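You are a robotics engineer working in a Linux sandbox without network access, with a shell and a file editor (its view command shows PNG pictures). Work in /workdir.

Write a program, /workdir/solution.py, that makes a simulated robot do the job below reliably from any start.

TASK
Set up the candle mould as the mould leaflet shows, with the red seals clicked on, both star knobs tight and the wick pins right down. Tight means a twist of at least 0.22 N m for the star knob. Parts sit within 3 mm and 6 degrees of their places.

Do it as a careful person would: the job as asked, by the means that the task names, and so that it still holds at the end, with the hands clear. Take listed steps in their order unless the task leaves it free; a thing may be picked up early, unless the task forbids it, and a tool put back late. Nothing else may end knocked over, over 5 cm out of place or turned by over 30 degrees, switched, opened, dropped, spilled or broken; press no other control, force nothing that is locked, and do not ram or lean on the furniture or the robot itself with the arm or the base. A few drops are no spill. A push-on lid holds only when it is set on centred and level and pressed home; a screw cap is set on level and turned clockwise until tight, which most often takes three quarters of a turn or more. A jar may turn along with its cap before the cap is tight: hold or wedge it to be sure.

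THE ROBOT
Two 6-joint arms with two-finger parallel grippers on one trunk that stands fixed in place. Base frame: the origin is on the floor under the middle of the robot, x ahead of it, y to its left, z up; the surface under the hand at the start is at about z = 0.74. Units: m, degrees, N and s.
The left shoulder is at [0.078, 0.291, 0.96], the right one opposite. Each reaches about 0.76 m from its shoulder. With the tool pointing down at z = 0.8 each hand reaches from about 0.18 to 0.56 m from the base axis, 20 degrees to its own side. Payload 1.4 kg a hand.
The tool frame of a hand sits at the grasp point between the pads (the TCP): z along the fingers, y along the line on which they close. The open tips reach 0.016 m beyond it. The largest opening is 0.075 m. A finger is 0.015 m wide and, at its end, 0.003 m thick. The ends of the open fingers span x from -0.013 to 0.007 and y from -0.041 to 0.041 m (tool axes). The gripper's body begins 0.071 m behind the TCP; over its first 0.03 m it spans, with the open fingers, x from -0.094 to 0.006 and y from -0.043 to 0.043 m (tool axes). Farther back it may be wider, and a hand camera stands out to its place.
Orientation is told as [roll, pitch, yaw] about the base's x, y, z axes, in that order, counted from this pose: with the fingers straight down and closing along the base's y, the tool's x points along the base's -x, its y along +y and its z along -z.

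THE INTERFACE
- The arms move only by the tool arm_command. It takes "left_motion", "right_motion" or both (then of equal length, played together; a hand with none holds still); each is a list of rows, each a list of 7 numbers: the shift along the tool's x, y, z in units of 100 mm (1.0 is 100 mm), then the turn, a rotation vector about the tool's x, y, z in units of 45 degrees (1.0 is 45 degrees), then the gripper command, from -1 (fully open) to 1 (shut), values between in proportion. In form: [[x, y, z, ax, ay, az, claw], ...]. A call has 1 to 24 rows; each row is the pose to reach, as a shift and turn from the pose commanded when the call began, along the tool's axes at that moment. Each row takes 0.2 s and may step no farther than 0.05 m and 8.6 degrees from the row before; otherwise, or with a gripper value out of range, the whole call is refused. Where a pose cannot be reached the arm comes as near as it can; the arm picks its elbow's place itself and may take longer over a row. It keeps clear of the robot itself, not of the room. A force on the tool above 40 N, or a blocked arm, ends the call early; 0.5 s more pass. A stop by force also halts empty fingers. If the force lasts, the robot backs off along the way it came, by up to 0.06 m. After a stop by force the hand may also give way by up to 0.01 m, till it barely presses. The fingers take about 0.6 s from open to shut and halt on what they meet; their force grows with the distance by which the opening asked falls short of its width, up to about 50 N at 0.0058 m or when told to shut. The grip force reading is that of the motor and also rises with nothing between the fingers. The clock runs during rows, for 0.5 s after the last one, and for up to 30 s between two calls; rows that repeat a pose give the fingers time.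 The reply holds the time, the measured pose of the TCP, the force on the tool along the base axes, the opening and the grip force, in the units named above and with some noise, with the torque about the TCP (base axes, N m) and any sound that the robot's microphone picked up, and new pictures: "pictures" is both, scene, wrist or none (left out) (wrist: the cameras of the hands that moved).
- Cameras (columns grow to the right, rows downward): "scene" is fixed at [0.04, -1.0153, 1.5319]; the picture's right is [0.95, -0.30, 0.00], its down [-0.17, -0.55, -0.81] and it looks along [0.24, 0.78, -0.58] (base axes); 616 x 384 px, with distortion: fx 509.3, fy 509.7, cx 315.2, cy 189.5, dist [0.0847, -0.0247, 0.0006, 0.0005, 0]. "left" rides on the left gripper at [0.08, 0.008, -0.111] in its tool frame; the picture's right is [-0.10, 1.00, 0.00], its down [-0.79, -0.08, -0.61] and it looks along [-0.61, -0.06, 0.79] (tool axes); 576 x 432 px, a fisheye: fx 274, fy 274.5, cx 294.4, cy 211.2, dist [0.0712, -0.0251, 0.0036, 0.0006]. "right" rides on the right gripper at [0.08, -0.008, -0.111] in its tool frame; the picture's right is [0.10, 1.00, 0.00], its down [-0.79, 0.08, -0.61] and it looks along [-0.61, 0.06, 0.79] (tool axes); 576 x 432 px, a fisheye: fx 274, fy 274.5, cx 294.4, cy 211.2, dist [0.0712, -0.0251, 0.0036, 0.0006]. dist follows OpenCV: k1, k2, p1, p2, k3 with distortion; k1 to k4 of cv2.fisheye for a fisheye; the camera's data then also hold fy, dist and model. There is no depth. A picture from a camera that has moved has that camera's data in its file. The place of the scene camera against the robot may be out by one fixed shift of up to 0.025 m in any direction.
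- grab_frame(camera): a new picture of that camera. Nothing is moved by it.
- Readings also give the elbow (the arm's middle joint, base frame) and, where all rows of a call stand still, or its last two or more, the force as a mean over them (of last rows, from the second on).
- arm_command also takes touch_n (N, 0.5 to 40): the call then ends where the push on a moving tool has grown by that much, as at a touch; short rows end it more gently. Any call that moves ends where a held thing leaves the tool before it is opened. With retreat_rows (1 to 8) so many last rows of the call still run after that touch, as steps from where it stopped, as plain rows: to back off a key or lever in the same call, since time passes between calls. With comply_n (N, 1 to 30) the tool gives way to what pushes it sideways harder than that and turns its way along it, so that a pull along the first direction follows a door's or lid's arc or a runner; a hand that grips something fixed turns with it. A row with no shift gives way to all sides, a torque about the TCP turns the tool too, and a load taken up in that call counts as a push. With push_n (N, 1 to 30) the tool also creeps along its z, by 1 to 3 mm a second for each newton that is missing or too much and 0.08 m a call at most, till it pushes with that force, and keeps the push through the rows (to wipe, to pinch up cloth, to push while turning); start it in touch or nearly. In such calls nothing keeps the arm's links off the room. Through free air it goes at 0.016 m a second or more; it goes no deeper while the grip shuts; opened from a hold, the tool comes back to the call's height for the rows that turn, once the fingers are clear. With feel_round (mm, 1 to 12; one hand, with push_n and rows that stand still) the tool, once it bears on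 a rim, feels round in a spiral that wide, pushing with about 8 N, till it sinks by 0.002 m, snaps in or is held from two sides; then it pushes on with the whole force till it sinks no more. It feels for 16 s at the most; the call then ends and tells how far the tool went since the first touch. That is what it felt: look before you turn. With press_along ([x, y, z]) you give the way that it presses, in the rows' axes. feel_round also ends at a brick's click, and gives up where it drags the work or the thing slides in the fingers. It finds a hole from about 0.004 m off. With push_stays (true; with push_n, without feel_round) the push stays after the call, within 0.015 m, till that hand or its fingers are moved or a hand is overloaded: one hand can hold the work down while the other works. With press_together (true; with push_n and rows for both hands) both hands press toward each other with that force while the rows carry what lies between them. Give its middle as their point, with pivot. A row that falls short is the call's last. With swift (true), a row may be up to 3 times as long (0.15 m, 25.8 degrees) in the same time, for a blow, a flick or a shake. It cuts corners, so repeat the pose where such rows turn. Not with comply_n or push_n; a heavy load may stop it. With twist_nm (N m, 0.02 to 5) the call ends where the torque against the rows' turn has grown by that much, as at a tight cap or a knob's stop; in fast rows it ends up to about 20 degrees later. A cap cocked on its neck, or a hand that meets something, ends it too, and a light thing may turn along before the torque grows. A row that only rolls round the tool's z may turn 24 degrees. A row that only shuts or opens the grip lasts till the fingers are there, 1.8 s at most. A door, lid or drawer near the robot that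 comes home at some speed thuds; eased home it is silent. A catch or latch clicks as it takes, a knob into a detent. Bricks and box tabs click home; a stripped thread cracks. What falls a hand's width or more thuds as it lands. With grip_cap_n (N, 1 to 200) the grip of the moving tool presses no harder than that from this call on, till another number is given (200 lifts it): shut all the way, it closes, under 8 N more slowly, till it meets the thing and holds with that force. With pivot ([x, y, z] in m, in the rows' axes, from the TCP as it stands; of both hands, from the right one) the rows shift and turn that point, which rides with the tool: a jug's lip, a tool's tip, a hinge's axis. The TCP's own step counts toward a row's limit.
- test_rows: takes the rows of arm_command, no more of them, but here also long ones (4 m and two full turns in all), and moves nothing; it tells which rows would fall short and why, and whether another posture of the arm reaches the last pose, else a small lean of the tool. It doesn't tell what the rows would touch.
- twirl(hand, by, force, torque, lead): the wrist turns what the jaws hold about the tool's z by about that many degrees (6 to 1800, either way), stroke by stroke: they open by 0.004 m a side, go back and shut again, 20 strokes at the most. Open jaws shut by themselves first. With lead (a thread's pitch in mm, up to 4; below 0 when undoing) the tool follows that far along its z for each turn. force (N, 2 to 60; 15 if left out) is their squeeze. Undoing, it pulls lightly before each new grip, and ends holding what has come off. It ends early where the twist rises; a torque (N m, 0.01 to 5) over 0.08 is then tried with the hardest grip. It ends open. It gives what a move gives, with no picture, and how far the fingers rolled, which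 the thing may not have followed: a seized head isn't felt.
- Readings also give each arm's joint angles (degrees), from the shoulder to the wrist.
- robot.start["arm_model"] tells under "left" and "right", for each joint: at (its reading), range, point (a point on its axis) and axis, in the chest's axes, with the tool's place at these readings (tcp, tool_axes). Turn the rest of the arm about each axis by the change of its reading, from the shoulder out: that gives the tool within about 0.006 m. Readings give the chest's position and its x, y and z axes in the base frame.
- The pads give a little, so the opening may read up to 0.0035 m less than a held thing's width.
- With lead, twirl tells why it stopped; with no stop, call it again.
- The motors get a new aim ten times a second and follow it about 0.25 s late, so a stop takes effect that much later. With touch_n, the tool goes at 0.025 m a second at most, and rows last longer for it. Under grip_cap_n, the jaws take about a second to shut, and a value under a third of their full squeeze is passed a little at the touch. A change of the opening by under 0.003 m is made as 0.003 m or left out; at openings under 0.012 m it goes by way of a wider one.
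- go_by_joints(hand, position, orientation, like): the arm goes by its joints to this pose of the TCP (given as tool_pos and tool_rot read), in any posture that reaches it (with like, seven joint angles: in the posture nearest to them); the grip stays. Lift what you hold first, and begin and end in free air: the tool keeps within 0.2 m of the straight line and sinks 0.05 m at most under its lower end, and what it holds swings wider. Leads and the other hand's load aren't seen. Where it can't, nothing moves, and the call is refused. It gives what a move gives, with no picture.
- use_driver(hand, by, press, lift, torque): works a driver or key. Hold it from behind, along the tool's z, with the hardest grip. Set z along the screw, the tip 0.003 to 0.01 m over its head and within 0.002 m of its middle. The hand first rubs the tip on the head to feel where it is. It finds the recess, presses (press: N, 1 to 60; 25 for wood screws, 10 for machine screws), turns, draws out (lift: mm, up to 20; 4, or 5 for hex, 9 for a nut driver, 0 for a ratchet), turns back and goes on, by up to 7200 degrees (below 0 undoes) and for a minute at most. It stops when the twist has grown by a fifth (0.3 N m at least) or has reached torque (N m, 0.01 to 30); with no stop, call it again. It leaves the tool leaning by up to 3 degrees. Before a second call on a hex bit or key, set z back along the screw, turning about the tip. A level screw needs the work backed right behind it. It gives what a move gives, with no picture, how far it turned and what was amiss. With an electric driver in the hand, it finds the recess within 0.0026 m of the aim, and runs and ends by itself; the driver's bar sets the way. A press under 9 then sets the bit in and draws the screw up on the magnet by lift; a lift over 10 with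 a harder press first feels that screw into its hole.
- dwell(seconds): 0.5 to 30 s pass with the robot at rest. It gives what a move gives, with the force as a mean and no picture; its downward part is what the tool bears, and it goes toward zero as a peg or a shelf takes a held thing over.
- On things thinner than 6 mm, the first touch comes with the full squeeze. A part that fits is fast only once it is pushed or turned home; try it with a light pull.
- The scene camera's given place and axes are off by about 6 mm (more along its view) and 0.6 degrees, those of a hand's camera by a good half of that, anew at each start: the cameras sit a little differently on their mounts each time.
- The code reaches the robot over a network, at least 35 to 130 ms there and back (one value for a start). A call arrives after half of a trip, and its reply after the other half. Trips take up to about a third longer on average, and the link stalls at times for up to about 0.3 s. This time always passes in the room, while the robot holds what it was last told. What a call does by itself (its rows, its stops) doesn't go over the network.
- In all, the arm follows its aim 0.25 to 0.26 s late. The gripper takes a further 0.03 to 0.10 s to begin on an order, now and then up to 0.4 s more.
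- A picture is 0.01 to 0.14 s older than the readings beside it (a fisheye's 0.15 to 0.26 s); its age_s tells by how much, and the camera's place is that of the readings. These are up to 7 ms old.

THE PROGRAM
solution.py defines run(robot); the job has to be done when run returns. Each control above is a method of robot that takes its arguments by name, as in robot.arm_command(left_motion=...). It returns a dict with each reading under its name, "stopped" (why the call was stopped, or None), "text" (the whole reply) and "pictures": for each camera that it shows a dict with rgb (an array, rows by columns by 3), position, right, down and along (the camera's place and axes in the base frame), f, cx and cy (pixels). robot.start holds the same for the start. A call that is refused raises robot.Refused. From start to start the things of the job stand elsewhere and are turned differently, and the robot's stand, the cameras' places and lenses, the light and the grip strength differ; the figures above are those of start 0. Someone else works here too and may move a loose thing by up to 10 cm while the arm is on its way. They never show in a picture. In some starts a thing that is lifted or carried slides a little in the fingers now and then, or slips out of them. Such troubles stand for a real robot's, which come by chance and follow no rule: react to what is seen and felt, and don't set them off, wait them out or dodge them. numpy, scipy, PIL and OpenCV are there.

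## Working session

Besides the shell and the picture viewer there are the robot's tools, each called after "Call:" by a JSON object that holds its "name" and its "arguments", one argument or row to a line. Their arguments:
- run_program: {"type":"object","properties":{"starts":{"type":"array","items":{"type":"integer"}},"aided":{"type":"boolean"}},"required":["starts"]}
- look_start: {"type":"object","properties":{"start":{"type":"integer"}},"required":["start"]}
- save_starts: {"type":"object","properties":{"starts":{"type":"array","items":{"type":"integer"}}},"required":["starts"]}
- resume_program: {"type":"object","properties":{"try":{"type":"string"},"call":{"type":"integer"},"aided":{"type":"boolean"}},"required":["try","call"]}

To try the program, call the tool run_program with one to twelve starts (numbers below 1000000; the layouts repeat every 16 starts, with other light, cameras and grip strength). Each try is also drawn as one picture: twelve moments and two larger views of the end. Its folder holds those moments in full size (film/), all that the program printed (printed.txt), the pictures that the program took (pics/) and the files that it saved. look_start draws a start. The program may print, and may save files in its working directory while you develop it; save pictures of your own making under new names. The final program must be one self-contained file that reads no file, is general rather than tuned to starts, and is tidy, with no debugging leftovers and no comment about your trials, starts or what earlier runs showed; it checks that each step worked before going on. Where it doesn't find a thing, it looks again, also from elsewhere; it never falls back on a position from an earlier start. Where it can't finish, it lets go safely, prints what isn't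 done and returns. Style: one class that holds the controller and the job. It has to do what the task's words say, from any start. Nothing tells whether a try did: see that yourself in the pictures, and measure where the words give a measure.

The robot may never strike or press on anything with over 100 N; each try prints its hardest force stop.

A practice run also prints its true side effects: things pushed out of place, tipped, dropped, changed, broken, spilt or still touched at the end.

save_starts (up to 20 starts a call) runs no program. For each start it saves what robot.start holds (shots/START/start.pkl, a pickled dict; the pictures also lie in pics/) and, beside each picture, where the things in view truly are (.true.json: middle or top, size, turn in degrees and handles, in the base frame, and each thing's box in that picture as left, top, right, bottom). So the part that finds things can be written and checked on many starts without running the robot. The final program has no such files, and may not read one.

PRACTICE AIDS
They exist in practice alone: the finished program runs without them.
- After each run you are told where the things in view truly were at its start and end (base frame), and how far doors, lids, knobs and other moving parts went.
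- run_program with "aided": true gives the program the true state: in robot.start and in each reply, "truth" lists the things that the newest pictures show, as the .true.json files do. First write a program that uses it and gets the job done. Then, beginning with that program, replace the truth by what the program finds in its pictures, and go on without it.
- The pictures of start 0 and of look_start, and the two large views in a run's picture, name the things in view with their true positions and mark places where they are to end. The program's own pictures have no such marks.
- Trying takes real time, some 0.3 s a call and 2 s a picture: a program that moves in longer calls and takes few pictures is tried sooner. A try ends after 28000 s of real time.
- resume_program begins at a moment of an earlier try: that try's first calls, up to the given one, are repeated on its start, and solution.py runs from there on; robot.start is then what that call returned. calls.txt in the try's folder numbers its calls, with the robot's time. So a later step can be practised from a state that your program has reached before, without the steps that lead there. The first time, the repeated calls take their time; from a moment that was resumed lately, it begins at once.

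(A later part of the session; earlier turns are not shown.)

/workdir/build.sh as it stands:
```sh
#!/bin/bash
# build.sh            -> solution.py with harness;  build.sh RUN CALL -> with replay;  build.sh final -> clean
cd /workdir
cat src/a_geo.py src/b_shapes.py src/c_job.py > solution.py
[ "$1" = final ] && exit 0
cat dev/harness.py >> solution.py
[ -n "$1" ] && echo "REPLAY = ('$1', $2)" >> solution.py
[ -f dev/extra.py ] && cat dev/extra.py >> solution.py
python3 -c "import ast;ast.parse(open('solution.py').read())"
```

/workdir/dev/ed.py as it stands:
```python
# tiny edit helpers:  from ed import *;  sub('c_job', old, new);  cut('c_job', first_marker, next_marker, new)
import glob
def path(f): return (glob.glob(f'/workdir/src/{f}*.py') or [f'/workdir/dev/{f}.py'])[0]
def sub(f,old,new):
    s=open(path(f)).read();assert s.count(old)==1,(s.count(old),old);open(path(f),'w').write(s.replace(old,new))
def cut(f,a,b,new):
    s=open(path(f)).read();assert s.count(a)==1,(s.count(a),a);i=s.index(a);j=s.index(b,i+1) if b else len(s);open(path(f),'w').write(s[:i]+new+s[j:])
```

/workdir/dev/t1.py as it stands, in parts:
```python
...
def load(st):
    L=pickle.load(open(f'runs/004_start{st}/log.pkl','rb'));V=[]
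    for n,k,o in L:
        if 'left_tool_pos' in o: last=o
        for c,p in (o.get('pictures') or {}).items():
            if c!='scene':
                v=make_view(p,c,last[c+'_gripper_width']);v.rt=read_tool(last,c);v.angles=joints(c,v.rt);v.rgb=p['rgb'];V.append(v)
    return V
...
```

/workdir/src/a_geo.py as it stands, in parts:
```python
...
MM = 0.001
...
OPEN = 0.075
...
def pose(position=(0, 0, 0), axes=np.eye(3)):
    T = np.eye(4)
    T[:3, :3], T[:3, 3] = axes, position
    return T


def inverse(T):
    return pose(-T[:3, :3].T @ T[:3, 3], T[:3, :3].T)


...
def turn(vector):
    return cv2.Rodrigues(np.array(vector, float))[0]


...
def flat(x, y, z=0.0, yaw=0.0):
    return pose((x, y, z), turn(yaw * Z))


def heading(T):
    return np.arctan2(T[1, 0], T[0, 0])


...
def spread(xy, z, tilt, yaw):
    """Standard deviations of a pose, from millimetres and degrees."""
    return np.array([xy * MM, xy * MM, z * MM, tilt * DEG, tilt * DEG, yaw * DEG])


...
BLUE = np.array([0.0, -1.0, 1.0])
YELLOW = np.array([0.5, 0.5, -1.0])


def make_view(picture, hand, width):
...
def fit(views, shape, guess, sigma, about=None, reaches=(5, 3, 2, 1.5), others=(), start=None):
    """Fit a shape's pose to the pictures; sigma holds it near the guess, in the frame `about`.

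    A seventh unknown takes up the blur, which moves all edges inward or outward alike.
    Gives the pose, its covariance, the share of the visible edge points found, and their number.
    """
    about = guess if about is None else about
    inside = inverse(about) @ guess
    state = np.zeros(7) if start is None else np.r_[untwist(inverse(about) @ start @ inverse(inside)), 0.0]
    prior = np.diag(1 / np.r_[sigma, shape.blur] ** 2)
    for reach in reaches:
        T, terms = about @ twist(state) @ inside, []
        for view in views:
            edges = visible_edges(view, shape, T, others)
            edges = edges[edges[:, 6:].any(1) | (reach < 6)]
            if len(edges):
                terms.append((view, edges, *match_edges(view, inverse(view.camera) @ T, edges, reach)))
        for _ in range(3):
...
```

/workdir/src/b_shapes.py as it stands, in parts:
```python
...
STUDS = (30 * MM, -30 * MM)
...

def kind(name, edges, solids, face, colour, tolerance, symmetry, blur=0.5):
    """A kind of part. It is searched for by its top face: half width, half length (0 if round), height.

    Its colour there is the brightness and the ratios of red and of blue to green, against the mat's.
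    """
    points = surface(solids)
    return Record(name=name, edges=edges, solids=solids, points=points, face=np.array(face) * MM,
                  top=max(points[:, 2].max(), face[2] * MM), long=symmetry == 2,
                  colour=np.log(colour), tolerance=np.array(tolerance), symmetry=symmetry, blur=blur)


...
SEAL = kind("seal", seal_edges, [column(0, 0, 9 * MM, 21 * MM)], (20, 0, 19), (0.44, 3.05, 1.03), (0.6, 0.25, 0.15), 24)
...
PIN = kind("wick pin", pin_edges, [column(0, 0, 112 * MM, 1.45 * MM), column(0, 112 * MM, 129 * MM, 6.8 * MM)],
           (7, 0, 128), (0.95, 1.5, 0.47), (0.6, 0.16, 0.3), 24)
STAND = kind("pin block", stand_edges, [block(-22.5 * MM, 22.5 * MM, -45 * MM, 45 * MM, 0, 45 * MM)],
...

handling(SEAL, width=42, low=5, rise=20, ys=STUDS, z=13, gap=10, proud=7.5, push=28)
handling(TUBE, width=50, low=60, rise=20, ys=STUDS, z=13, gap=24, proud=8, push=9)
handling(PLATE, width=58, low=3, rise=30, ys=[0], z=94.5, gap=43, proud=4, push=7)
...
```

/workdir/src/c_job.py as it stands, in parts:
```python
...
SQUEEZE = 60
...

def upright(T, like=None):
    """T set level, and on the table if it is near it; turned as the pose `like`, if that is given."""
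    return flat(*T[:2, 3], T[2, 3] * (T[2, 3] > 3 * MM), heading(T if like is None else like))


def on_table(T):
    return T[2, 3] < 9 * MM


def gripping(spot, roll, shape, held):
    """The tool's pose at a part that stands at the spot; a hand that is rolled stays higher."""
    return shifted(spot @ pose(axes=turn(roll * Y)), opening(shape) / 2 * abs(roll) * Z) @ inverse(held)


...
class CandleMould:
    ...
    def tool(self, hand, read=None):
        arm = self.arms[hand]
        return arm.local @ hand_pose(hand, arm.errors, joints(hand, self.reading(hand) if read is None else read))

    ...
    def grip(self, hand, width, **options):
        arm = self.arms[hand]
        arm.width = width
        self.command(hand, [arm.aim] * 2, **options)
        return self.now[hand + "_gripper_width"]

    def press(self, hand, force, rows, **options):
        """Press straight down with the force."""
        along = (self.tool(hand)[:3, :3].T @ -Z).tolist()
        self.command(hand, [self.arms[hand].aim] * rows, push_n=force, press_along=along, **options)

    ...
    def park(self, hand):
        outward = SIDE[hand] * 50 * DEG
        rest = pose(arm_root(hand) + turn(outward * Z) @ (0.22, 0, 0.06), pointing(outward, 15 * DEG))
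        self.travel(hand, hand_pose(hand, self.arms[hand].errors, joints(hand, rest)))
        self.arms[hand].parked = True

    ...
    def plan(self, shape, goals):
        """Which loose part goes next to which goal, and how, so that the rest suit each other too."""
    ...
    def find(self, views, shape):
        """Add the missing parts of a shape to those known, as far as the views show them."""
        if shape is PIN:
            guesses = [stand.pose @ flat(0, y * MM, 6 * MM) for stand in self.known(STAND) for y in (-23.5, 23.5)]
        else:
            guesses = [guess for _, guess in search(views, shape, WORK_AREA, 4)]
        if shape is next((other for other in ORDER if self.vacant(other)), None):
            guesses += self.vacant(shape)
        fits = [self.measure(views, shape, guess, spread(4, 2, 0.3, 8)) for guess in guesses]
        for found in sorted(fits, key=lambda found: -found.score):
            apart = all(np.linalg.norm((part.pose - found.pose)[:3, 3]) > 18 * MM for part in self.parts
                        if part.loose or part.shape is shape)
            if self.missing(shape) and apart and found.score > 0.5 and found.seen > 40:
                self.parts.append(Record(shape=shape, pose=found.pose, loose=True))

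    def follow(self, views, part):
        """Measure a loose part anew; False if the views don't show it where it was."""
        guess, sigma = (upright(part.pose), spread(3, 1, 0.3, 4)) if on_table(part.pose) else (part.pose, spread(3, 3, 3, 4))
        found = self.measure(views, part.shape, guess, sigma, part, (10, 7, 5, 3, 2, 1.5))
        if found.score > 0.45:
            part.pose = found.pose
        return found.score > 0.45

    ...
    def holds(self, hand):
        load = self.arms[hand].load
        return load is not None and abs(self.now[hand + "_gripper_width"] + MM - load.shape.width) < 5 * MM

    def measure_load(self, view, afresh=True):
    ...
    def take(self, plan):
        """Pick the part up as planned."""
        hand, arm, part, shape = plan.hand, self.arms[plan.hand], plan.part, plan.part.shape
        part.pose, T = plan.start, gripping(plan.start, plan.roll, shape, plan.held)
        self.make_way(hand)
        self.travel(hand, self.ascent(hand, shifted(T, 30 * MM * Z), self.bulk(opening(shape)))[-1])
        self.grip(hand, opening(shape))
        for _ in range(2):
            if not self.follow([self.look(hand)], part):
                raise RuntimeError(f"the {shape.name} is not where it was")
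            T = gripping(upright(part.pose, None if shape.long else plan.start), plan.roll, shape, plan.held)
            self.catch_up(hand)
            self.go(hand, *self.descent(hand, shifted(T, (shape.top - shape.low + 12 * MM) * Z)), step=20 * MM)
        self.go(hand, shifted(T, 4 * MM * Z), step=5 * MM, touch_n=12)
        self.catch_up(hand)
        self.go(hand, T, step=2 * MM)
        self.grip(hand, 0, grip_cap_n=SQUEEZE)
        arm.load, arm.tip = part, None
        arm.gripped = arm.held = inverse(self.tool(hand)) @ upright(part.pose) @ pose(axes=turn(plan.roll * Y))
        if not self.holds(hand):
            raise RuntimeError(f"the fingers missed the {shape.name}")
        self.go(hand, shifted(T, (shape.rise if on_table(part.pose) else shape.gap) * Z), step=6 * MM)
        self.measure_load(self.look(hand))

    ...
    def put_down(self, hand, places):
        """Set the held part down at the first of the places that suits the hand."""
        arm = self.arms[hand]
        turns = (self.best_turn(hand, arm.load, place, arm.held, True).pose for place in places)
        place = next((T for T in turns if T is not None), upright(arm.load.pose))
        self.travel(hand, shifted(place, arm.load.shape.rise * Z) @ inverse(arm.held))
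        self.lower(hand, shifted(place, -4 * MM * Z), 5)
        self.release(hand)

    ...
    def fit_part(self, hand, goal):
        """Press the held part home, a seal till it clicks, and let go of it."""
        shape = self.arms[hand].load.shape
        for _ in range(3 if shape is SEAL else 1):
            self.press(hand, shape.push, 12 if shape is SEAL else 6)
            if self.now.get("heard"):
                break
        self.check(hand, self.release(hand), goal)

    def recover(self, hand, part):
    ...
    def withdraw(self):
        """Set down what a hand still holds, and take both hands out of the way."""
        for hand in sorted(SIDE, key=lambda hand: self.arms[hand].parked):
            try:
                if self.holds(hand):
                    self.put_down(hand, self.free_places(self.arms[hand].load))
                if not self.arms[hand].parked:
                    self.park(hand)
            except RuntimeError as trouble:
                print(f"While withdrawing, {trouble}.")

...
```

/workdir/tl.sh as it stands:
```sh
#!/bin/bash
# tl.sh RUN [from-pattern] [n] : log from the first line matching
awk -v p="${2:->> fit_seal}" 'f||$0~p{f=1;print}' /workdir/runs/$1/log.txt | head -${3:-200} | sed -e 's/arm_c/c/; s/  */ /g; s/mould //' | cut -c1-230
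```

Call:
{"name": "run_program", "arguments": {
  "starts": [16,18,31],
  "aided": true
}}

```text
start 16: the program ran to its end; ended at 919 s after 450 calls; force stops 0; side effects: none; picture: runs/022_start16/film.png
truly, at the start (base frame, m): mould tube middle [0.54, -0.013, 0.78], turned -60.0 degrees; wick pin middle [0.506, -0.248, 0.811], turned -63.0 degrees; mould tube middle [0.541, -0.106, 0.78], turned -84.0 degrees; wick pin middle [0.525, -0.29, 0.811], turned -63.0 degrees; pouring plate middle [0.27, 0.066, 0.747], turned -79.0 degrees; wick bar middle [0.319, -0.181, 0.746], turned -111.0 degrees; mould seal middle [0.475, 0.108, 0.75], turned 161.0 degrees; star knob middle [0.431, -0.255, 0.75], turned -90.0 degrees; mould seal middle [0.377, 0.076, 0.75], turned 3.0 degrees; star knob middle [0.407, -0.376, 0.75], turned -54.0 degrees; scrap tray middle [0.42, -0.51, 0.752], turned -90.0 degrees; mould base middle [0.435, -0.075, 0.806], turned -90.0 degrees; pin block middle [0.515, -0.269, 0.762], turned -63.0 degrees; reed cap middle [0.46, -0.755, 0.863], turned -90.0 degrees; brass link middle [0.513, 0.463, 0.76], turned -90.0 degrees; rusty reed middle [0.46, -0.755, 0.815], turned -90.0 degrees
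truly, at the end (base frame, m): mould tube middle [0.435, -0.045, 0.794], turned -68.0 degrees; wick pin middle [0.435, -0.045, 0.825], turned -46.0 degrees; mould tube middle [0.435, -0.105, 0.794], turned -175.0 degrees; wick pin middle [0.434, -0.105, 0.825], turned -45.0 degrees; pouring plate middle [0.435, -0.075, 0.842], turned -90.0 degrees; wick bar middle [0.435, -0.075, 0.866], turned -90.0 degrees; star knob middle [0.435, 0.018, 0.85], turned -170.0 degrees; star knob middle [0.435, -0.168, 0.85], turned -59.0 degrees; scrap tray middle [0.42, -0.51, 0.752], turned -90.0 degrees; brass link middle [0.513, 0.463, 0.76], turned -90.0 degrees; brass link middle [0.513, 0.507, 0.76], turned -90.0 degrees; reed cap middle [0.46, -0.755, 0.863], turned -90.0 degrees; rusty reed middle [0.46, -0.755, 0.815], turned -90.0 degrees; pin block middle [0.515, -0.269, 0.762], turned -63.0 degrees
The candle mould is set up.

start 18: the program ran to its end; ended at 332 s after 171 calls; force stops 0; side effects: cm seal is still touched; picture: runs/022_start18/film.png
truly, at the start (base frame, m): mould tube middle [0.506, 0.086, 0.78], turned -56.0 degrees; wick pin middle [0.478, -0.271, 0.811], turned -108.0 degrees; mould tube middle [0.549, -0.036, 0.78], turned 71.0 degrees; wick pin middle [0.462, -0.315, 0.811], turned -108.0 degrees; pouring plate middle [0.231, 0.041, 0.747], turned -79.0 degrees; wick bar middle [0.209, -0.28, 0.746], turned 92.0 degrees; mould seal middle [0.476, 0.196, 0.75], turned -110.0 degrees; star knob middle [0.494, -0.108, 0.75], turned 10.0 degrees; mould seal middle [0.365, 0.117, 0.75], turned -167.0 degrees; star knob middle [0.364, -0.36, 0.75], turned 14.0 degrees; mould base middle [0.385, -0.075, 0.806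], turned -90.0 degrees; pin block middle [0.47, -0.293, 0.762], turned -108.0 degrees; brass link middle [0.463, 0.463, 0.76], turned -90.0 degrees; mould leaflet middle [0.721, -0.081, 0.873], turned -91.0 degrees; scrap tray middle [0.37, -0.51, 0.752], turned -90.0 degrees; brass link middle [0.463, 0.507, 0.76], turned -90.0 degrees
truly, at the end (base frame, m): mould tube middle [0.506, 0.086, 0.78], turned -56.0 degrees; wick pin middle [0.478, -0.271, 0.811], turned -108.0 degrees; mould tube middle [0.549, -0.036, 0.78], turned 71.0 degrees; wick pin middle [0.462, -0.315, 0.811], turned -108.0 degrees; pouring plate middle [0.231, 0.041, 0.747], turned -79.0 degrees; wick bar middle [0.209, -0.28, 0.746], turned 92.0 degrees; mould seal middle [0.209, 0.47, 1.005], turned -66.0 degrees; star knob middle [0.494, -0.108, 0.75], turned 10.0 degrees; mould seal middle [0.365, 0.117, 0.75], turned -167.0 degrees; star knob middle [0.364, -0.36, 0.75], turned 14.0 degrees; wing nut middle [0.41, -0.626, 0.885], turned -90.0 degrees; scrap tray middle [0.37, -0.51, 0.752], turned -90.0 degrees; brass link middle [0.463, 0.463, 0.76], turned -90.0 degrees; brass link middle [0.463, 0.507, 0.76], turned -90.0 degrees; reed cap middle [0.41, -0.755, 0.863], turned -90.0 degrees; pin block middle [0.47, -0.293, 0.762], turned -108.0 degrees
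the fingers missed the seal; looking again
the fingers missed the seal; looking again
the fingers missed the seal; looking again
the fingers missed the seal; looking again
the fingers missed the seal; looking again
the fingers missed the seal; looking again
the fingers missed the seal; looking again
Stopped, because the fingers missed the seal. Not done: 2 x seal to fit, 2 x tube to fit, 1 x pouring plate to fit, 2 x star knob to fit, 1 x wick bar to fit, 2 x wick pin to fit, 2 x star knob to tighten.

start 31: the program ran to its end; ended at 387 s after 207 calls; force stops 0; side effects: cm seal is still touched; picture: runs/022_start31/film.png
truly, at the start (base frame, m): mould tube middle [0.484, 0.117, 0.78], turned 32.0 degrees; wick pin middle [0.49, -0.246, 0.811], turned -101.0 degrees; mould tube middle [0.269, -0.208, 0.78], turned 81.0 degrees; wick pin middle [0.48, -0.292, 0.811], turned -101.0 degrees; pouring plate middle [0.278, -0.014, 0.747], turned -94.0 degrees; wick bar middle [0.199, 0.066, 0.746], turned 100.0 degrees; mould seal middle [0.294, 0.152, 0.75], turned -61.0 degrees; star knob middle [0.326, -0.304, 0.75], turned -64.0 degrees; mould seal middle [0.367, 0.099, 0.75], turned -79.0 degrees; star knob middle [0.533, -0.416, 0.75], turned 38.0 degrees; mould base middle [0.385, -0.125, 0.806], turned -90.0 degrees; pin block middle [0.485, -0.269, 0.762], turned -101.0 degrees; brass link middle [0.463, 0.413, 0.76], turned -90.0 degrees; mould leaflet middle [0.669, -0.12, 0.873], turned -83.0 degrees; brass link middle [0.463, 0.457, 0.76], turned -90.0 degrees; brass link middle [0.535, 0.413, 0.76], turned -90.0 degrees
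truly, at the end (base frame, m): mould tube middle [0.484, 0.117, 0.78], turned 32.0 degrees; wick pin middle [0.49, -0.246, 0.811], turned -101.0 degrees; mould tube middle [0.269, -0.208, 0.78], turned 81.0 degrees; wick pin middle [0.48, -0.292, 0.811], turned -101.0 degrees; pouring plate middle [0.278, -0.014, 0.747], turned -94.0 degrees; wick bar middle [0.199, 0.066, 0.746], turned 100.0 degrees; mould seal middle [0.21, 0.47, 1.005], turned 50.0 degrees; star knob middle [0.326, -0.304, 0.75], turned -64.0 degrees; mould seal middle [0.385, -0.155, 0.764], turned -170.0 degrees; star knob middle [0.533, -0.416, 0.75], turned 38.0 degrees; wing nut middle [0.41, -0.676, 0.885], turned -90.0 degrees; scrap tray middle [0.37, -0.56, 0.752], turned -90.0 degrees; brass link middle [0.463, 0.457, 0.76], turned -90.0 degrees; brass link middle [0.463, 0.413, 0.76], turned -90.0 degrees; link block middle [0.535, 0.435, 0.751], turned -90.0 degrees; pin block middle [0.485, -0.269, 0.762], turned -101.0 degrees
the fingers missed the seal; looking again
the fingers missed the seal; looking again
the fingers missed the seal; looking again
the fingers missed the seal; looking again
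the fingers missed the seal; looking again
the fingers missed the seal; looking again
the fingers missed the seal; looking again
Stopped, because the fingers missed the seal. Not done: 1 x seal to fit, 2 x tube to fit, 1 x pouring plate to fit, 2 x star knob to fit, 1 x wick bar to fit, 2 x wick pin to fit, 2 x star knob to tighten.
```

```bash
cd /workdir; for r in 022_start16 022_start18 022_start31; do echo $r; grep "grip_cap_n': 60" runs/$r/log.txt | sed 's/.*\] \(w[0-9.]* [0-9]*N\).*/\1/' | tr '\n' ';'; echo; done; cat > dev/sum.sh <<'EOF'
#!/bin/bash
# short digest of a run
awk '/^>> (install|recover|seek|put_down|detour|fit_knob)|!!|^   plan|heard|left the|slid|Traceback|Error/{print substr($0,1,(/^#/?14:130)), (/^#/?substr($0,length($0)-90):"")} /^>> check/{c=1;next} c&&/fit /{l=l "\n" substr($0,1,120)} c&&/^>>|^cpu/{print "  check" l; c=0;l=""}' /workdir/runs/$1/log.txt
EOF
chmod +x dev/sum.sh; dev/sum.sh 022_start16
```

```text
022_start16
w36.3 48N;w36.3 45N;w49.2 50N;w48.8 50N;w57.7 50N;w31.8 50N;w32.9 50N;w32.9 50N;w32.2 49N;w17.0 51N;w12.6 50N;w12.6 50N;
022_start18
w34.7 53N;w34.6 56N;w34.4 54N;w33.9 58N;w34.1 55N;w33.8 61N;w33.8 59N;w33.9 53N;
022_start31
w36.4 51N;w35.7 46N;w35.7 46N;w35.3 50N;w35.7 46N;w35.3 52N;w35.3 52N;w35.7 47N;w35.3 48N;
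>> install seal 
   plan left cost 4 tilt 0 from [39 183] to [0 30] 
#63 145s l arm ] load[-0.3 34.7 7.6][2.3 2.0 -134.7] F [-2 -1 26] [-0.14 0.29 0.00] w41.8 50N  heard: snap
  check
   fit mould base v[69] s0.95/260 b0.4 [1.2 0.8 1.1][-0.1 0.1 0.2] d [1.2 0.8 1.1] [-0.1 0.1 0.2]
   fit seal v[69] s0.97/88 b-0.3 [0.2 30.6 13.8][-0.7 0.8 -135.0] d [0.2 0.6 0.8] [0.3 0.7 -0.0]
   plan right cost 20 tilt 0 from [-59 151] to [0 -30] 
#97 201s r arm  1] load[0.5 -33.2 9.1][-1.1 1.8 134.3] F [-6 0 28] [0.32 0.18 0.04] w42.2 50N  heard: snap
>> install tube 
  check
   fit mould base v[102] s0.97/260 b0.5 [0.8 -0.8 0.8][0.1 -0.0 -0.1] d [0.8 -0.8 0.8] [0.1 -0.0 -0.1]
   fit seal v[102] s0.91/89 b-0.6 [-0.2 -30.1 13.2][1.7 0.9 135.0] d [-0.2 -0.1 0.2] [-0.1 1.5 -0.0]
   plan right cost 4 tilt 0 from [105 -30] to [0 -30] 
  check
   fit mould base v[122] s0.94/276 b0.1 [0.8 -1.0 0.7][0.0 0.0 -0.1] d [0.8 -1.0 0.7] [0.0 0.0 -0.1]
   fit tube v[122] s0.77/193 b0.1 [0.2 -29.7 14.2][0.2 -0.3 30.0] d [0.2 0.3 1.2] [0.2 -0.3 0.0]
   plan left cost 29 tilt 25 from [104 63] to [0 30] 
>> install pouring plate 
  check
   fit mould base v[149] s0.86/197 b0.3 [-0.6 -0.1 1.3][-0.1 -0.1 -0.1] d [-0.6 -0.1 1.3] [-0.1 -0.1 -0.1]
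   fit tube v[149] s0.88/193 b0.1 [0.7 29.3 13.2][-0.2 -0.3 -60.0] d [0.7 -0.7 0.2] [-0.3 -0.1 -0.0]
   plan right cost 13 tilt 5 from [-165 141] to [0 0] 
>> install star knob 
  check
   fit mould base v[173] s0.98/44 b0.0 [-0.1 0.6 0.0][-0.1 -0.0 -0.1] d [-0.1 0.6 0.0] [-0.1 -0.0 -0.1]
   fit pouring plate v[173] s0.92/318 b-0.3 [-0.5 -0.3 94.5][0.3 -0.0 0.1] d [-0.5 -0.3 0.0] [0.3 -0.0 0.1]
   plan right cost 0 tilt 0 from [-28 -301] to [0 -93] 
  check
   fit pouring plate v[193] s0.92/296 b-0.3 [0.8 -0.5 93.8][0.2 0.3 0.1] d [0.8 -0.5 -0.7] [0.2 0.3 0.1]
   fit star knob v[193] s0.25/99 b-0.0 [1.0 -94.0 107.2][1.5 0.3 8.8] d [1.0 -1.0 1.2] [1.5 0.4 -1.2]
   fit star knob v[193] s0.69/104 b-0.0 [0.1 -92.9 106.0][-0.3 -0.1 29.8] d [0.1 0.1 -0.0] [-0.2 -0.2 -0.2]
   fit star knob v[193] s0.22/101 b-0.0 [0.5 -93.9 106.1][1.7 0.2 49.3] d [0.5 -0.9 0.1] [1.4 0.8 -0.7]
   plan right cost 33 tilt 30 from [-4 -180] to [0 93] 
  check
   fit pouring plate v[215] s0.98/193 b-0.6 [0.2 0.0 95.0][-0.2 0.2 -0.0] d [0.2 0.0 0.5] [-0.2 0.2 -0.0]
   fit star knob v[215] s0.35/108 b-0.3 [0.3 92.1 106.8][-2.7 -1.5 56.9] d [0.3 -0.9 0.8] [-1.6 -2.5 2.0]
   fit star knob v[215] s0.85/102 b0.1 [0.0 93.8 106.5][0.0 -0.4 75.7] d [0.0 0.8 0.5] [0.2 -0.3 0.7]
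   fit star knob v[215] s0.29/107 b-0.2 [-0.6 92.8 106.3][0.9 0.5 93.0] d [-0.6 -0.2 0.3] [0.2 0.9 -2.0]
>> fit_knob star knob 
>> fit_knob star knob 
  check
   fit pouring plate v[288] s0.92/195 b-0.3 [-0.6 0.8 93.7][-0.1 0.0 0.2] d [-0.6 0.8 -0.8] [-0.1 0.0 0.2]
   fit star knob v[288] s0.22/106 b0.3 [-0.6 -93.3 99.3][0.4 0.3 -19.4] d [-0.6 -0.3 -0.5] [0.5 0.2 0.6]
   fit star knob v[288] s0.63/103 b-0.0 [0.1 -92.9 100.1][0.5 0.4 0.4] d [0.1 0.1 0.3] [0.5 0.4 0.4]
   fit star knob v[288] s0.23/101 b0.0 [0.4 -93.6 100.0][-0.8 0.2 19.7] d [0.4 -0.6 0.2] [-0.8 0.1 -0.3]
>> install wick bar 
  check
   fit pouring plate v[359] s0.98/181 b-0.1 [-0.1 -1.1 93.6][0.0 -0.1 0.1] d [-0.1 -1.1 -0.9] [0.0 -0.1 0.1]
   fit star knob v[359] s0.23/99 b0.1 [0.4 94.2 99.8][-0.5 0.5 -20.3] d [0.4 1.2 0.0] [-0.4 0.5 -0.3]
   fit star knob v[359] s0.94/100 b0.0 [0.7 93.9 100.7][0.5 -0.0 8.2] d [0.7 0.9 0.9] [0.5 -0.0 8.2]
   fit star knob v[359] s0.96/101 b0.0 [0.3 93.9 100.5][0.4 1.1 11.1] d [0.3 0.9 0.7] [0.2 1.1 -8.9]
   plan right cost 20 tilt 5 from [-116 -106] to [0 0] 
>> install wick pin 
  check
   fit pouring plate v[387] s0.91/180 b-0.3 [-0.1 -1.0 93.7][0.2 -0.0 -0.0] d [-0.1 -1.0 -0.8] [0.2 -0.0 -0.0]
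   fit wick bar v[387] s0.89/180 b0.0 [0.1 0.6 120.0][0.3 0.4 0.3] d [0.1 0.6 0.3] [0.3 0.4 0.3]
   plan right cost 18 tilt 15 from [91 -216] to [0 -30] 
  check
   fit wick bar v[414] s0.86/229 b0.0 [1.5 -1.0 120.0][0.1 -0.2 0.2] d [1.5 -1.0 0.3] [0.1 -0.2 0.2]
   fit wick pin v[414] s0.98/43 b0.0 [0.2 -29.7 20.2][-0.6 0.5 30.0] d [0.2 0.3 0.4] [-0.8 0.4 0.0]
   plan right cost 20 tilt 20 from [70 -174] to [0 30] 
  check
   fit wick bar v[448] s0.81/199 b0.0 [0.8 -0.6 119.9][0.2 -0.1 0.0] d [0.8 -0.6 0.2] [0.2 -0.1 0.0]
   fit wick pin v[448] s0.96/44 b0.2 [0.1 30.2 19.8][-0.1 0.5 30.0] d [0.1 0.2 0.0] [-0.3 0.4 0.0]
```

```bash
cd /workdir && ./tl.sh 022_start18 ">> plan" 45 | cut -c1-200; ./tl.sh 022_start31 ">> plan" 500 | grep -A14 ">> fit_part"
```

```text
>> plan seal
 SNAP 40
 plan left cost 1 tilt 0 from [91 272] to [0 30]
>> take
#41 106s l c10 [88.1 271.7 170.9] [2 -0 -0] F [0 -1 -0] [-0.01 0.03 -0.01] w75.0 0N 
#42 107s l c2 [87.7 271.5 170.4] [2 0 -0] F [0 0 0] [0.01 -0.03 0.03] w60.0 0N 
#43 108s l c1P [87.7 271.5 170.4] [2 0 -0] F [2 0 0] [0.01 0.03 -0.01] w60.0 0N 
 fit seal v[43] s0.99/89 b-0.1 [90.6 271.4 0.2][0.0 -0.0 1.8] d [-0.2 -0.6 0.2] [0.0 -0.0 -0.0]
#44 110s l c8 [88.2 272.6 48.2] [2 -0 -0] F [-1 -0 1] [-0.04 0.00 0.00] w60.0 0N 
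#45 111s l c1P [88.1 272.7 48.1] [2 -0 -0] F [0 -0 -0] [0.01 0.01 -0.01] w60.0 0N 
 fit seal v[45] s0.96/89 b-0.4 [91.2 272.4 0.7][-0.0 -0.0 1.8] d [0.6 1.0 0.7] [-0.0 -0.0 0.0]
#46 112s l c1 [88.2 271.9 46.2] [2 0 0] F [-2 0 0] [0.00 -0.02 -0.01] w60.0 0N 
#47 113s l c5 {'touch_n': 12} [86.8 271.9 25.3] [2 0 0] F [2 0 1] [-0.02 0.01 -0.03] w60.0 0N 
#48 114s l c3 [86.9 272.4 18.5] [2 0 0] F [3 -0 -1] [-0.01 0.01 0.02] w60.0 0N 
#49 116s l c2 {'grip_cap_n': 60} [87.5 273.0 19.0] [2 0 -0] F [3 -1 2] [-0.01 0.00 -0.03] w34.7 53N 
!! take the fingers missed the seal
>> recover left seal
#50 117s l c2 [87.5 273.0 18.9] [2 0 -0] F [-0 0 -0] [0.00 0.02 -0.03] w59.7 0N 
>> seek seal
#51 118s l c2 [87.5 272.9 18.9] [2 0 -0] F [0 0 -0] [0.00 0.00 0.00] w74.7 0N 
#52 122s l c16 [85.2 290.4 207.6] [-69 0 0] F [2 -1 1] [0.04 -0.02 0.03] w74.7 0N 
#53 123s l c1P [85.2 290.4 207.6] [-69 0 0] F [2 -0 0] [0.03 -0.01 0.06] w74.7 0N 
#54 126s l c10 [70.3 277.3 211.7] [-15 -0 0] F [-3 -0 -0] [0.01 -0.01 -0.01] w74.7 0N 
#55 126s l c1P [70.3 277.3 211.7] [-15 -0 0] F [-3 0 -1] [-0.03 -0.02 -0.02] w74.7 0N 
#56 129s l c10 [75.8 259.9 211.0] [41 0 0] F [2 -1 1] [-0.02 -0.03 -0.04] w74.7 0N 
#57 130s l c1P [75.5 259.9 210.8] [41 0 0] F [1 -0 -0] [0.00 0.00 -0.02] w74.7 0N 
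>> review
 fit seal v[53, 57, 55] s0.76/265 b0.0 [91.0 273.5 0.2][0.0 -0.0 1.8] d [-0.2 1.1 0.2] [0.0 -0.0 -0.0]
 fit tube v[57, 55, 53] s0.80/521 b0.7 [119.7 163.5 4.2][0.2 -0.4 -78.7] d [-0.6 1.4 4.2] [-0.1 -0.4 2.8]
>> plan seal
 SNAP 57
 plan left cost 1 tilt 0 from [91 273] to [0 30]
>> take
#58 136s l c8 [87.4 273.0 170.5] [2 0 0] F [3 -0 1] [-0.01 0.01 0.06] w74.7 0N 
#59 137s l c2 [88.7 273.2 170.4] [2 0 0] F [-2 -0 -1] [-0.01 -0.01 0.03] w59.7 0N 
#60 138s l c1P [88.7 273.2 170.4] [2 0 0] F [-3 1 -0] [0.05 -0.02 0.01] w59.7 0N 
 fit seal v[60] s1.00/88 b-0.1 [90.9 272.2 0.1][0.1 -0.0 1.8] d [-0.1 -1.3 0.1] [0.1 -0.0 0.0]
#61 140s l c8 [87.1 273.2 47.5] [2 0 0] F [-1 0 1] [-0.02 0.01 0.00] w59.7 0N 
#62 141s l c1P [86.8 273.3 47.0] [2 0 0] F [-1 1 -0] [-0.01 0.01 -0.01] w59.7 0N 
 fit seal v[62] s0.96/89 b-0.4 [91.5 272.1 0.5][0.0 -0.0 1.8] d [0.6 -0.1 0.5] [0.0 -0.0 0.0]
#63 142s l c1 [88.6 272.4 46.0] [2 -0 0] F [-2 1 0] [-0.01 0.03 0.01] w59.7 0N 
#64 143s l c5 {'touch_n': 12} [88.7 271.4 25.3] [2 0 0] F [-1 0 2] [0.02 0.00 0.01] w59.7 0N 
#65 144s l c3 [88.8 271.7 20.9] [2 0 0] F [-0 0 0] [0.02 -0.02 0.03] w59.7 0N 
#66 146s l c2 {'grip_cap_n': 60} [88.9 271.6 20.3] [2 0 -0] F [-2 1 1] [-0.01 0.01 0.00] w34.6 56N 
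!! take the fingers missed the seal
>> fit_part right
 SNAP 69
#70 153s r c12 {'push_n': 28, 'press_along': [-0.02, 0.0, 1.0]} [-2.8 -32.1 35.4] [30 2 -0] load[-2.1 -31.6 14.6][-0.3 0.7 30.1] F [2 2 29] [-0.13 0.09 0.00] w41.6 52N 
 true seal [2 -28 29] -169.0 2 foot 18
#71 156s r c12 {'push_n': 28, 'press_along': [-0.03, 0.01, 1.0]} [-2.6 -31.9 32.6] [30 2 -0] load[-1.9 -31.3 11.8][-0.1 0.8 30.4] F [4 0 22] [0.19 0.20 0.05] w41.6 52N heard: snap
 true seal [0 -30 24] -170.0 0 foot 14
>> release right
#72 156s r c1 [-1.7 -31.6 34.5] [30 2 -0] load[-0.9 -31.0 13.7][-0.0 0.5 30.3] F [-1 -1 5] [0.06 0.08 0.10] w41.6 52N 
 true seal [0 -30 24] -170.0 0 foot 14
#73 158s r c2 [0.7 -32.3 32.9] [30 1 -1] F [-1 -0 0] [0.00 -0.01 0.02] w59.5 0N 
#74 159s r c3 [3.8 -30.5 50.4] [30 1 -1] F [-0 -0 0] [0.01 0.01 0.04] w59.5 0N 
>> check right seal
#75 160s r c1P [3.8 -30.4 50.4] [30 0 -1] F [-0 -0 -1] [0.01 -0.04 0.01] w59.5 0N 
 fit base v[75] s0.83/320 b0.7 [-0.0 -0.1 0.7][-0.1 -0.1 0.1] d [-0.0 -0.1 0.7] [-0.1 -0.1 0.1]
 fit seal v[75] s0.98/89 b-0.4 [-0.7 -30.5 14.5][0.0 -0.5 30.0] d [-0.7 -0.5 1.5] [0.2 -0.5 0.0]
```

```bash
cd /workdir && ./tl.sh 022_start16 "grip_cap_n" 62 | grep -v "true\|fit \|SNAP" | cut -c1-200; grep "grip_cap_n" runs/015_start0/log.txt | head -2 | cut -c1-200;  grep "push_n" runs/015_start[05]/log.txt | head -12| cut -c1-240
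```

```text
#50 120s l c2 {'grip_cap_n': 60} [36.5 181.7 19.1] [-0 0 0] F [-2 -0 0] [-0.01 0.00 0.02] w36.3 48N 
#51 122s l c4 [35.8 182.0 36.1] [-0 0 0] load[38.2 182.0 17.0][0.1 0.2 0.0] F [0 -1 -1] [-0.02 -0.02 -0.03] w36.3 47N 
#52 122s l c1P [35.8 181.9 36.2] [-0 0 0] load[38.2 181.9 17.1][0.1 0.1 0.0] F [0 0 -1] [-0.01 0.00 -0.02] w36.3 48N 
>> bring left
#53 128s l c24 [16.9 112.7 176.6] [-80 -2 3] load[18.3 108.5 157.8][0.3 -3.8 -79.8] F [-2 2 -1] [-0.01 0.01 0.03] w36.3 48N 
#54 132s l c18 [4.2 31.9 54.3] [-135 1 0] load[1.6 29.6 35.2][0.1 0.1 -134.8] F [2 -2 0] [0.05 0.00 0.01] w38.5 51N 
>> line_up left
#55 134s l c1P [4.2 31.6 54.3] [-135 1 0] load[1.6 29.2 35.3][0.2 -0.1 -134.8] F [0 0 0] [0.04 -0.01 0.00] w41.8 50N 
 lined [1.3 30.7 34.9][-0.1 -0.7 -134.9]
#56 135s l c4 [1.6 31.8 44.2] [-135 1 -0] load[-0.7 29.7 24.6][-0.1 -0.1 -135.1] F [-1 1 -0] [0.01 0.00 -0.02] w41.8 50N 
>> line_up left
#57 136s l c1P [1.5 31.8 44.2] [-135 1 -0] load[-0.8 29.7 24.6][-0.1 -0.1 -135.2] F [-1 0 1] [0.02 -0.03 -0.02] w41.8 50N 
#58 137s l c1 [1.7 32.9 42.6] [-135 1 -0] load[-0.3 31.0 23.5][0.2 0.1 -135.0] F [-3 3 -0] [-0.01 0.00 0.01] w41.8 50N 
#59 138s l c1P [1.7 32.9 42.6] [-135 1 -0] load[-0.3 31.0 23.5][0.2 0.1 -135.0] F [-1 3 -0] [0.01 -0.03 0.01] w41.8 50N 
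#60 139s l c1 [2.8 31.7 41.7] [-135 1 0] load[0.9 29.8 23.0][0.2 -0.1 -135.1] F [0 -0 -0] [0.02 0.01 -0.04] w41.8 50N 
#61 140s l c1P [2.8 31.8 41.6] [-135 1 0] load[0.9 29.9 22.9][0.2 -0.1 -135.1] F [0 -0 1] [0.02 -0.04 0.02] w41.8 50N 
 lined [0.0 29.4 23.1][-0.2 -0.1 -135.1]
#62 142s l c5 {'touch_n': 5} [1.8 32.0 34.4] [-135 1 -0] load[-0.0 30.2 15.8][0.3 0.2 -135.1] F [-0 1 1] [-0.03 0.07 -0.02] w41.8 49N stopped in row 5 (left hand): the force on the tool changed by as 
>> fit_part left
#63 145s l c12 {'push_n': 28, 'press_along': [-0.02, 0.0, 1.0]} [1.2 35.9 26.3] [-135 3 -1] load[-0.3 34.7 7.6][2.3 2.0 -134.7] F [-2 -1 26] [-0.14 0.29 0.00] w41.8 50N heard: snap
>> release left
#64 146s l c1 [3.0 34.6 29.3] [-135 3 -0] load[1.5 33.4 10.6][2.3 1.5 -134.6] F [-6 1 17] [-0.03 -0.29 -0.07] w41.8 50N 
#65 146s l c1 [3.4 34.3 30.8] [-135 3 -0] load[1.9 33.0 12.2][2.1 1.3 -134.6] F [-3 -0 12] [0.06 -0.27 -0.01] w41.8 50N 
#66 147s l c1 [3.3 33.9 31.6] [-135 2 -0] load[1.6 32.5 12.9][1.5 1.0 -134.4] F [-5 4 5] [0.01 -0.30 0.00] w41.8 50N 
#67 148s l c2 [3.0 31.4 29.6] [-135 1 0] F [1 -2 5] [-0.12 -0.06 0.01] w59.9 0N 
#68 149s l c3 [1.0 30.1 49.7] [-135 -1 0] F [2 -3 -0] [0.05 0.07 0.00] w59.9 0N 
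>> check left seal
#69 150s l c1P [0.9 30.5 49.4] [-135 -1 0] F [1 0 -1] [0.01 0.01 -0.02] w59.9 0N 
>> plan seal
 plan right cost 20 tilt 0 from [-59 151] to [0 -30]
#70 133s l arm_c2 {'grip_cap_n': 40} [36.2 182.4 20.4] [-0 -0 0]  F [2 -1 0] [0.01 0.00 0.00] w37.1 35N  
#113 200s r arm_c2 {'grip_cap_n': 40} [-55.9 151.9 21.8] [75 -1 -0]  F [-3 -4 1] [0.02 -0.03 0.01] w37.4 34N  
runs/015_start0/log.txt:#92 163s l arm_c12 {'push_n': 27, 'press_along': [-0.04, 0.01, 1.0]} [4.8 36.9 25.4] [-134 4 -1] load[1.4 33.6 7.1][2.3 1.7 -134.2] F [-7 2 26] [-0.76 -0.18 -0.08] w41.9 49N  heard: snap
runs/015_start0/log.txt:#134 226s r arm_c12 {'push_n': 27, 'press_along': [-0.01, -0.02, 1.0]} [-0.4 -32.1 28.0] [134 1 1] load[-0.4 -32.5 9.9][-0.2 0.6 134.7] F [-5 -0 26] [0.58 -0.13 0.04] w42.2 50N  heard: snap
runs/015_start0/log.txt:#162 264s r arm_c6 {'push_n': 8, 'press_along': [-0.0, 0.0, 1.0]} [-2.8 -30.9 87.1] [30 0 -0] load[-0.6 -29.9 12.5][-0.2 -0.1 30.1] F [-0 -1 8] [0.07 0.11 -0.01] w49.3 40N  
runs/015_start0/log.txt:#195 312s l arm_c6 {'push_n': 8, 'press_along': [0.42, -0.01, 0.91]} [-3.1 35.6 88.5] [-60 -25 0] load[-0.1 29.8 11.2][-0.1 0.1 -60.0] F [-3 2 9] [0.03 0.01 0.02] w49.0 40N  
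runs/015_start0/log.txt:#225 361s r arm_c6 {'push_n': 8, 'press_along': [0.09, -0.0, 1.0]} [0.8 -3.2 109.8] [90 -5 0] load[0.7 0.7 93.3][0.1 0.1 -0.0] F [0 1 8] [0.20 -0.01 0.02] w57.6 50N  
runs/015_start5/log.txt:#94 167s r arm_c12 {'push_n': 27, 'press_along': [0.1, 0.02, 1.0]} [-2.5 32.1 33.9] [-30 -5 -1] load[-0.8 30.6 16.3][-0.4 0.6 -29.9] F [0 -2 27] [-0.20 0.09 0.01] w41.3 35N  
runs/015_start5/log.txt:#148 248s l arm_c12 {'push_n': 27, 'press_along': [0.6, -0.01, 0.8]} [-5.2 -22.8 29.1] [-45 -37 1] load[-0.6 -27.2 7.9][1.1 0.5 -45.0] F [-12 15 27] [-0.23 0.07 0.05] w40.9 34N  heard: snap
runs/015_start5/log.txt:#188 306s r arm_c6 {'push_n': 8, 'press_along': [-0.03, 0.01, 1.0]} [-1.3 -30.5 85.4] [30 2 -1] load[-0.3 -30.1 16.1][-0.2 0.2 30.2] F [0 -0 8] [0.16 -0.14 -0.04] w47.9 36N  
runs/015_start5/log.txt:#228 362s l arm_c6 {'push_n': 8, 'press_along': [0.42, -0.0, 0.91]} [-2.5 35.5 88.1] [-60 -25 -0] load[0.1 30.1 11.5][-0.2 -0.2 -60.0] F [-2 2 8] [0.01 0.04 0.01] w49.5 34N  
runs/015_start5/log.txt:#256 408s r arm_c6 {'push_n': 8, 'press_along': [-0.0, -0.01, 1.0]} [0.9 -3.1 110.7] [90 0 0] load[0.7 0.5 93.9][0.1 0.2 0.1] F [0 1 7] [0.13 -0.02 -0.04] w57.8 56N  
runs/015_start5/log.txt:#489 936s r arm_c6 {'push_n': 8, 'press_along': [0.0, 0.01, 1.0]} [-0.1 -3.3 136.0] [90 -0 -1] load[0.0 -0.7 119.0][-0.1 -0.3 -0.0] F [-2 0 6] [0.14 0.08 0.01] w16.8 56N  
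runs/015_start5/log.txt:#597 1078s r arm_c8 {'push_n': 12, 'press_along': [0.13, 0.01, 0.99]} [-13.2 -32.0 159.7] [15 -8 -0] load[-8.5 -29.2 24.0][0.5 1.0 15.1] F [2 0 13] [-0.01 0.08 -0.04] w12.5 56N  
```

```bash
cd /workdir && python3 - <<'EOF'
import sys; sys.path.insert(0,'/workdir/dev')
from ed import *
cut('c_job','def upright(T','def gripping(spot','''def on_table(part):
    return part.pose[2, 3] < part.shape.rest + 7 * MM


def upright(part, like=None):
    """The part's pose set level, and on the table if it is near it; turned as the pose `like`, if that is given."""
    x, y, z = part.pose[:3, 3]
    return flat(x, y, part.shape.rest if on_table(part) else z, heading(part.pose if like is None else like))


''')
sub('c_job','''(upright(part.pose), spread(3, 1, 0.3, 4)) if on_table(part.pose) else''','''(upright(part), spread(3, 1, 0.3, 4)) if on_table(part) else''')
sub('c_job','gripping(upright(part.pose, None','gripping(upright(part, None')
sub('c_job','''        self.grip(hand, 0, grip_cap_n=SQUEEZE)
        arm.load, arm.tip = part, None
        arm.gripped = arm.held = inverse(self.tool(hand)) @ upright(part.pose) @ pose(axes=turn(plan.roll * Y))
        if not self.holds(hand):
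            raise RuntimeError(f"the fingers missed the {shape.name}")
''','''        if not 0.7 * shape.width < self.grip(hand, 0, grip_cap_n=SQUEEZE) < shape.width + 3 * MM:
            raise RuntimeError(f"the fingers missed the {shape.name}")
        arm.load, arm.tip = part, None
        arm.gripped = arm.held = inverse(self.tool(hand)) @ upright(part) @ pose(axes=turn(plan.roll * Y))
''')
sub('c_job','on_table(part.pose) else shape.gap','on_table(part) else shape.gap')
sub('c_job','upright(arm.load.pose))','upright(arm.load))')
sub('c_job','''        load = self.arms[hand].load
        return load is not None and abs(self.now[hand + "_gripper_width"] + MM - load.shape.width) < 5 * MM
''','''        return self.arms[hand].load is not None and self.now[hand + "_gripper_width"] > 2 * MM
''')
sub('c_job','flat(0, y * MM, 6 * MM) for stand','flat(0, y * MM, PIN.rest) for stand')
sub('b_shapes','def kind(name, edges, solids, face, colour, tolerance, symmetry, blur=0.5):','def kind(name, edges, solids, face, colour, tolerance, symmetry, rest=0.0):')
sub('b_shapes','symmetry=symmetry, blur=blur)','symmetry=symmetry, rest=rest)')
sub('b_shapes','(0.6, 0.16, 0.3), 24)','(0.6, 0.16, 0.3), 24, rest=6 * MM)')
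sub('a_geo','np.r_[sigma, shape.blur]','np.r_[sigma, BLUR]')
sub('a_geo','''YELLOW = np.array([0.5, 0.5, -1.0])
''','''YELLOW = np.array([0.5, 0.5, -1.0])
BLUR = 0.5
''')
sub('b_shapes','ys=STUDS, z=13, gap=10, proud=7.5','ys=STUDS, z=13.6, gap=9.5, proud=7')
sub('b_shapes','ys=STUDS, z=13, gap=24, proud=8','ys=STUDS, z=13.6, gap=23.5, proud=7.5')
sub('c_job','''        for _ in range(3 if shape is SEAL else 1):
            self.press(hand, shape.push, 12 if shape is SEAL else 6)
            if self.now.get("heard"):
                break
''','''        self.press(hand, shape.push, 12 if shape is SEAL else 6)
        for options in ({}, {"feel_round": 3}):
            if shape is SEAL and not self.now.get("heard"):
                self.press(hand, shape.push, 12, **options)
''')
sub('c_job','''                if not self.arms[hand].parked:
                    self.park(hand)
''','''                if not self.arms[hand].parked:
                    self.grip(hand, min(self.now[hand + "_gripper_width"] + 12 * MM, OPEN))
                    self.park(hand)
''')
EOF
./build.sh
```

```text
(no output)
```

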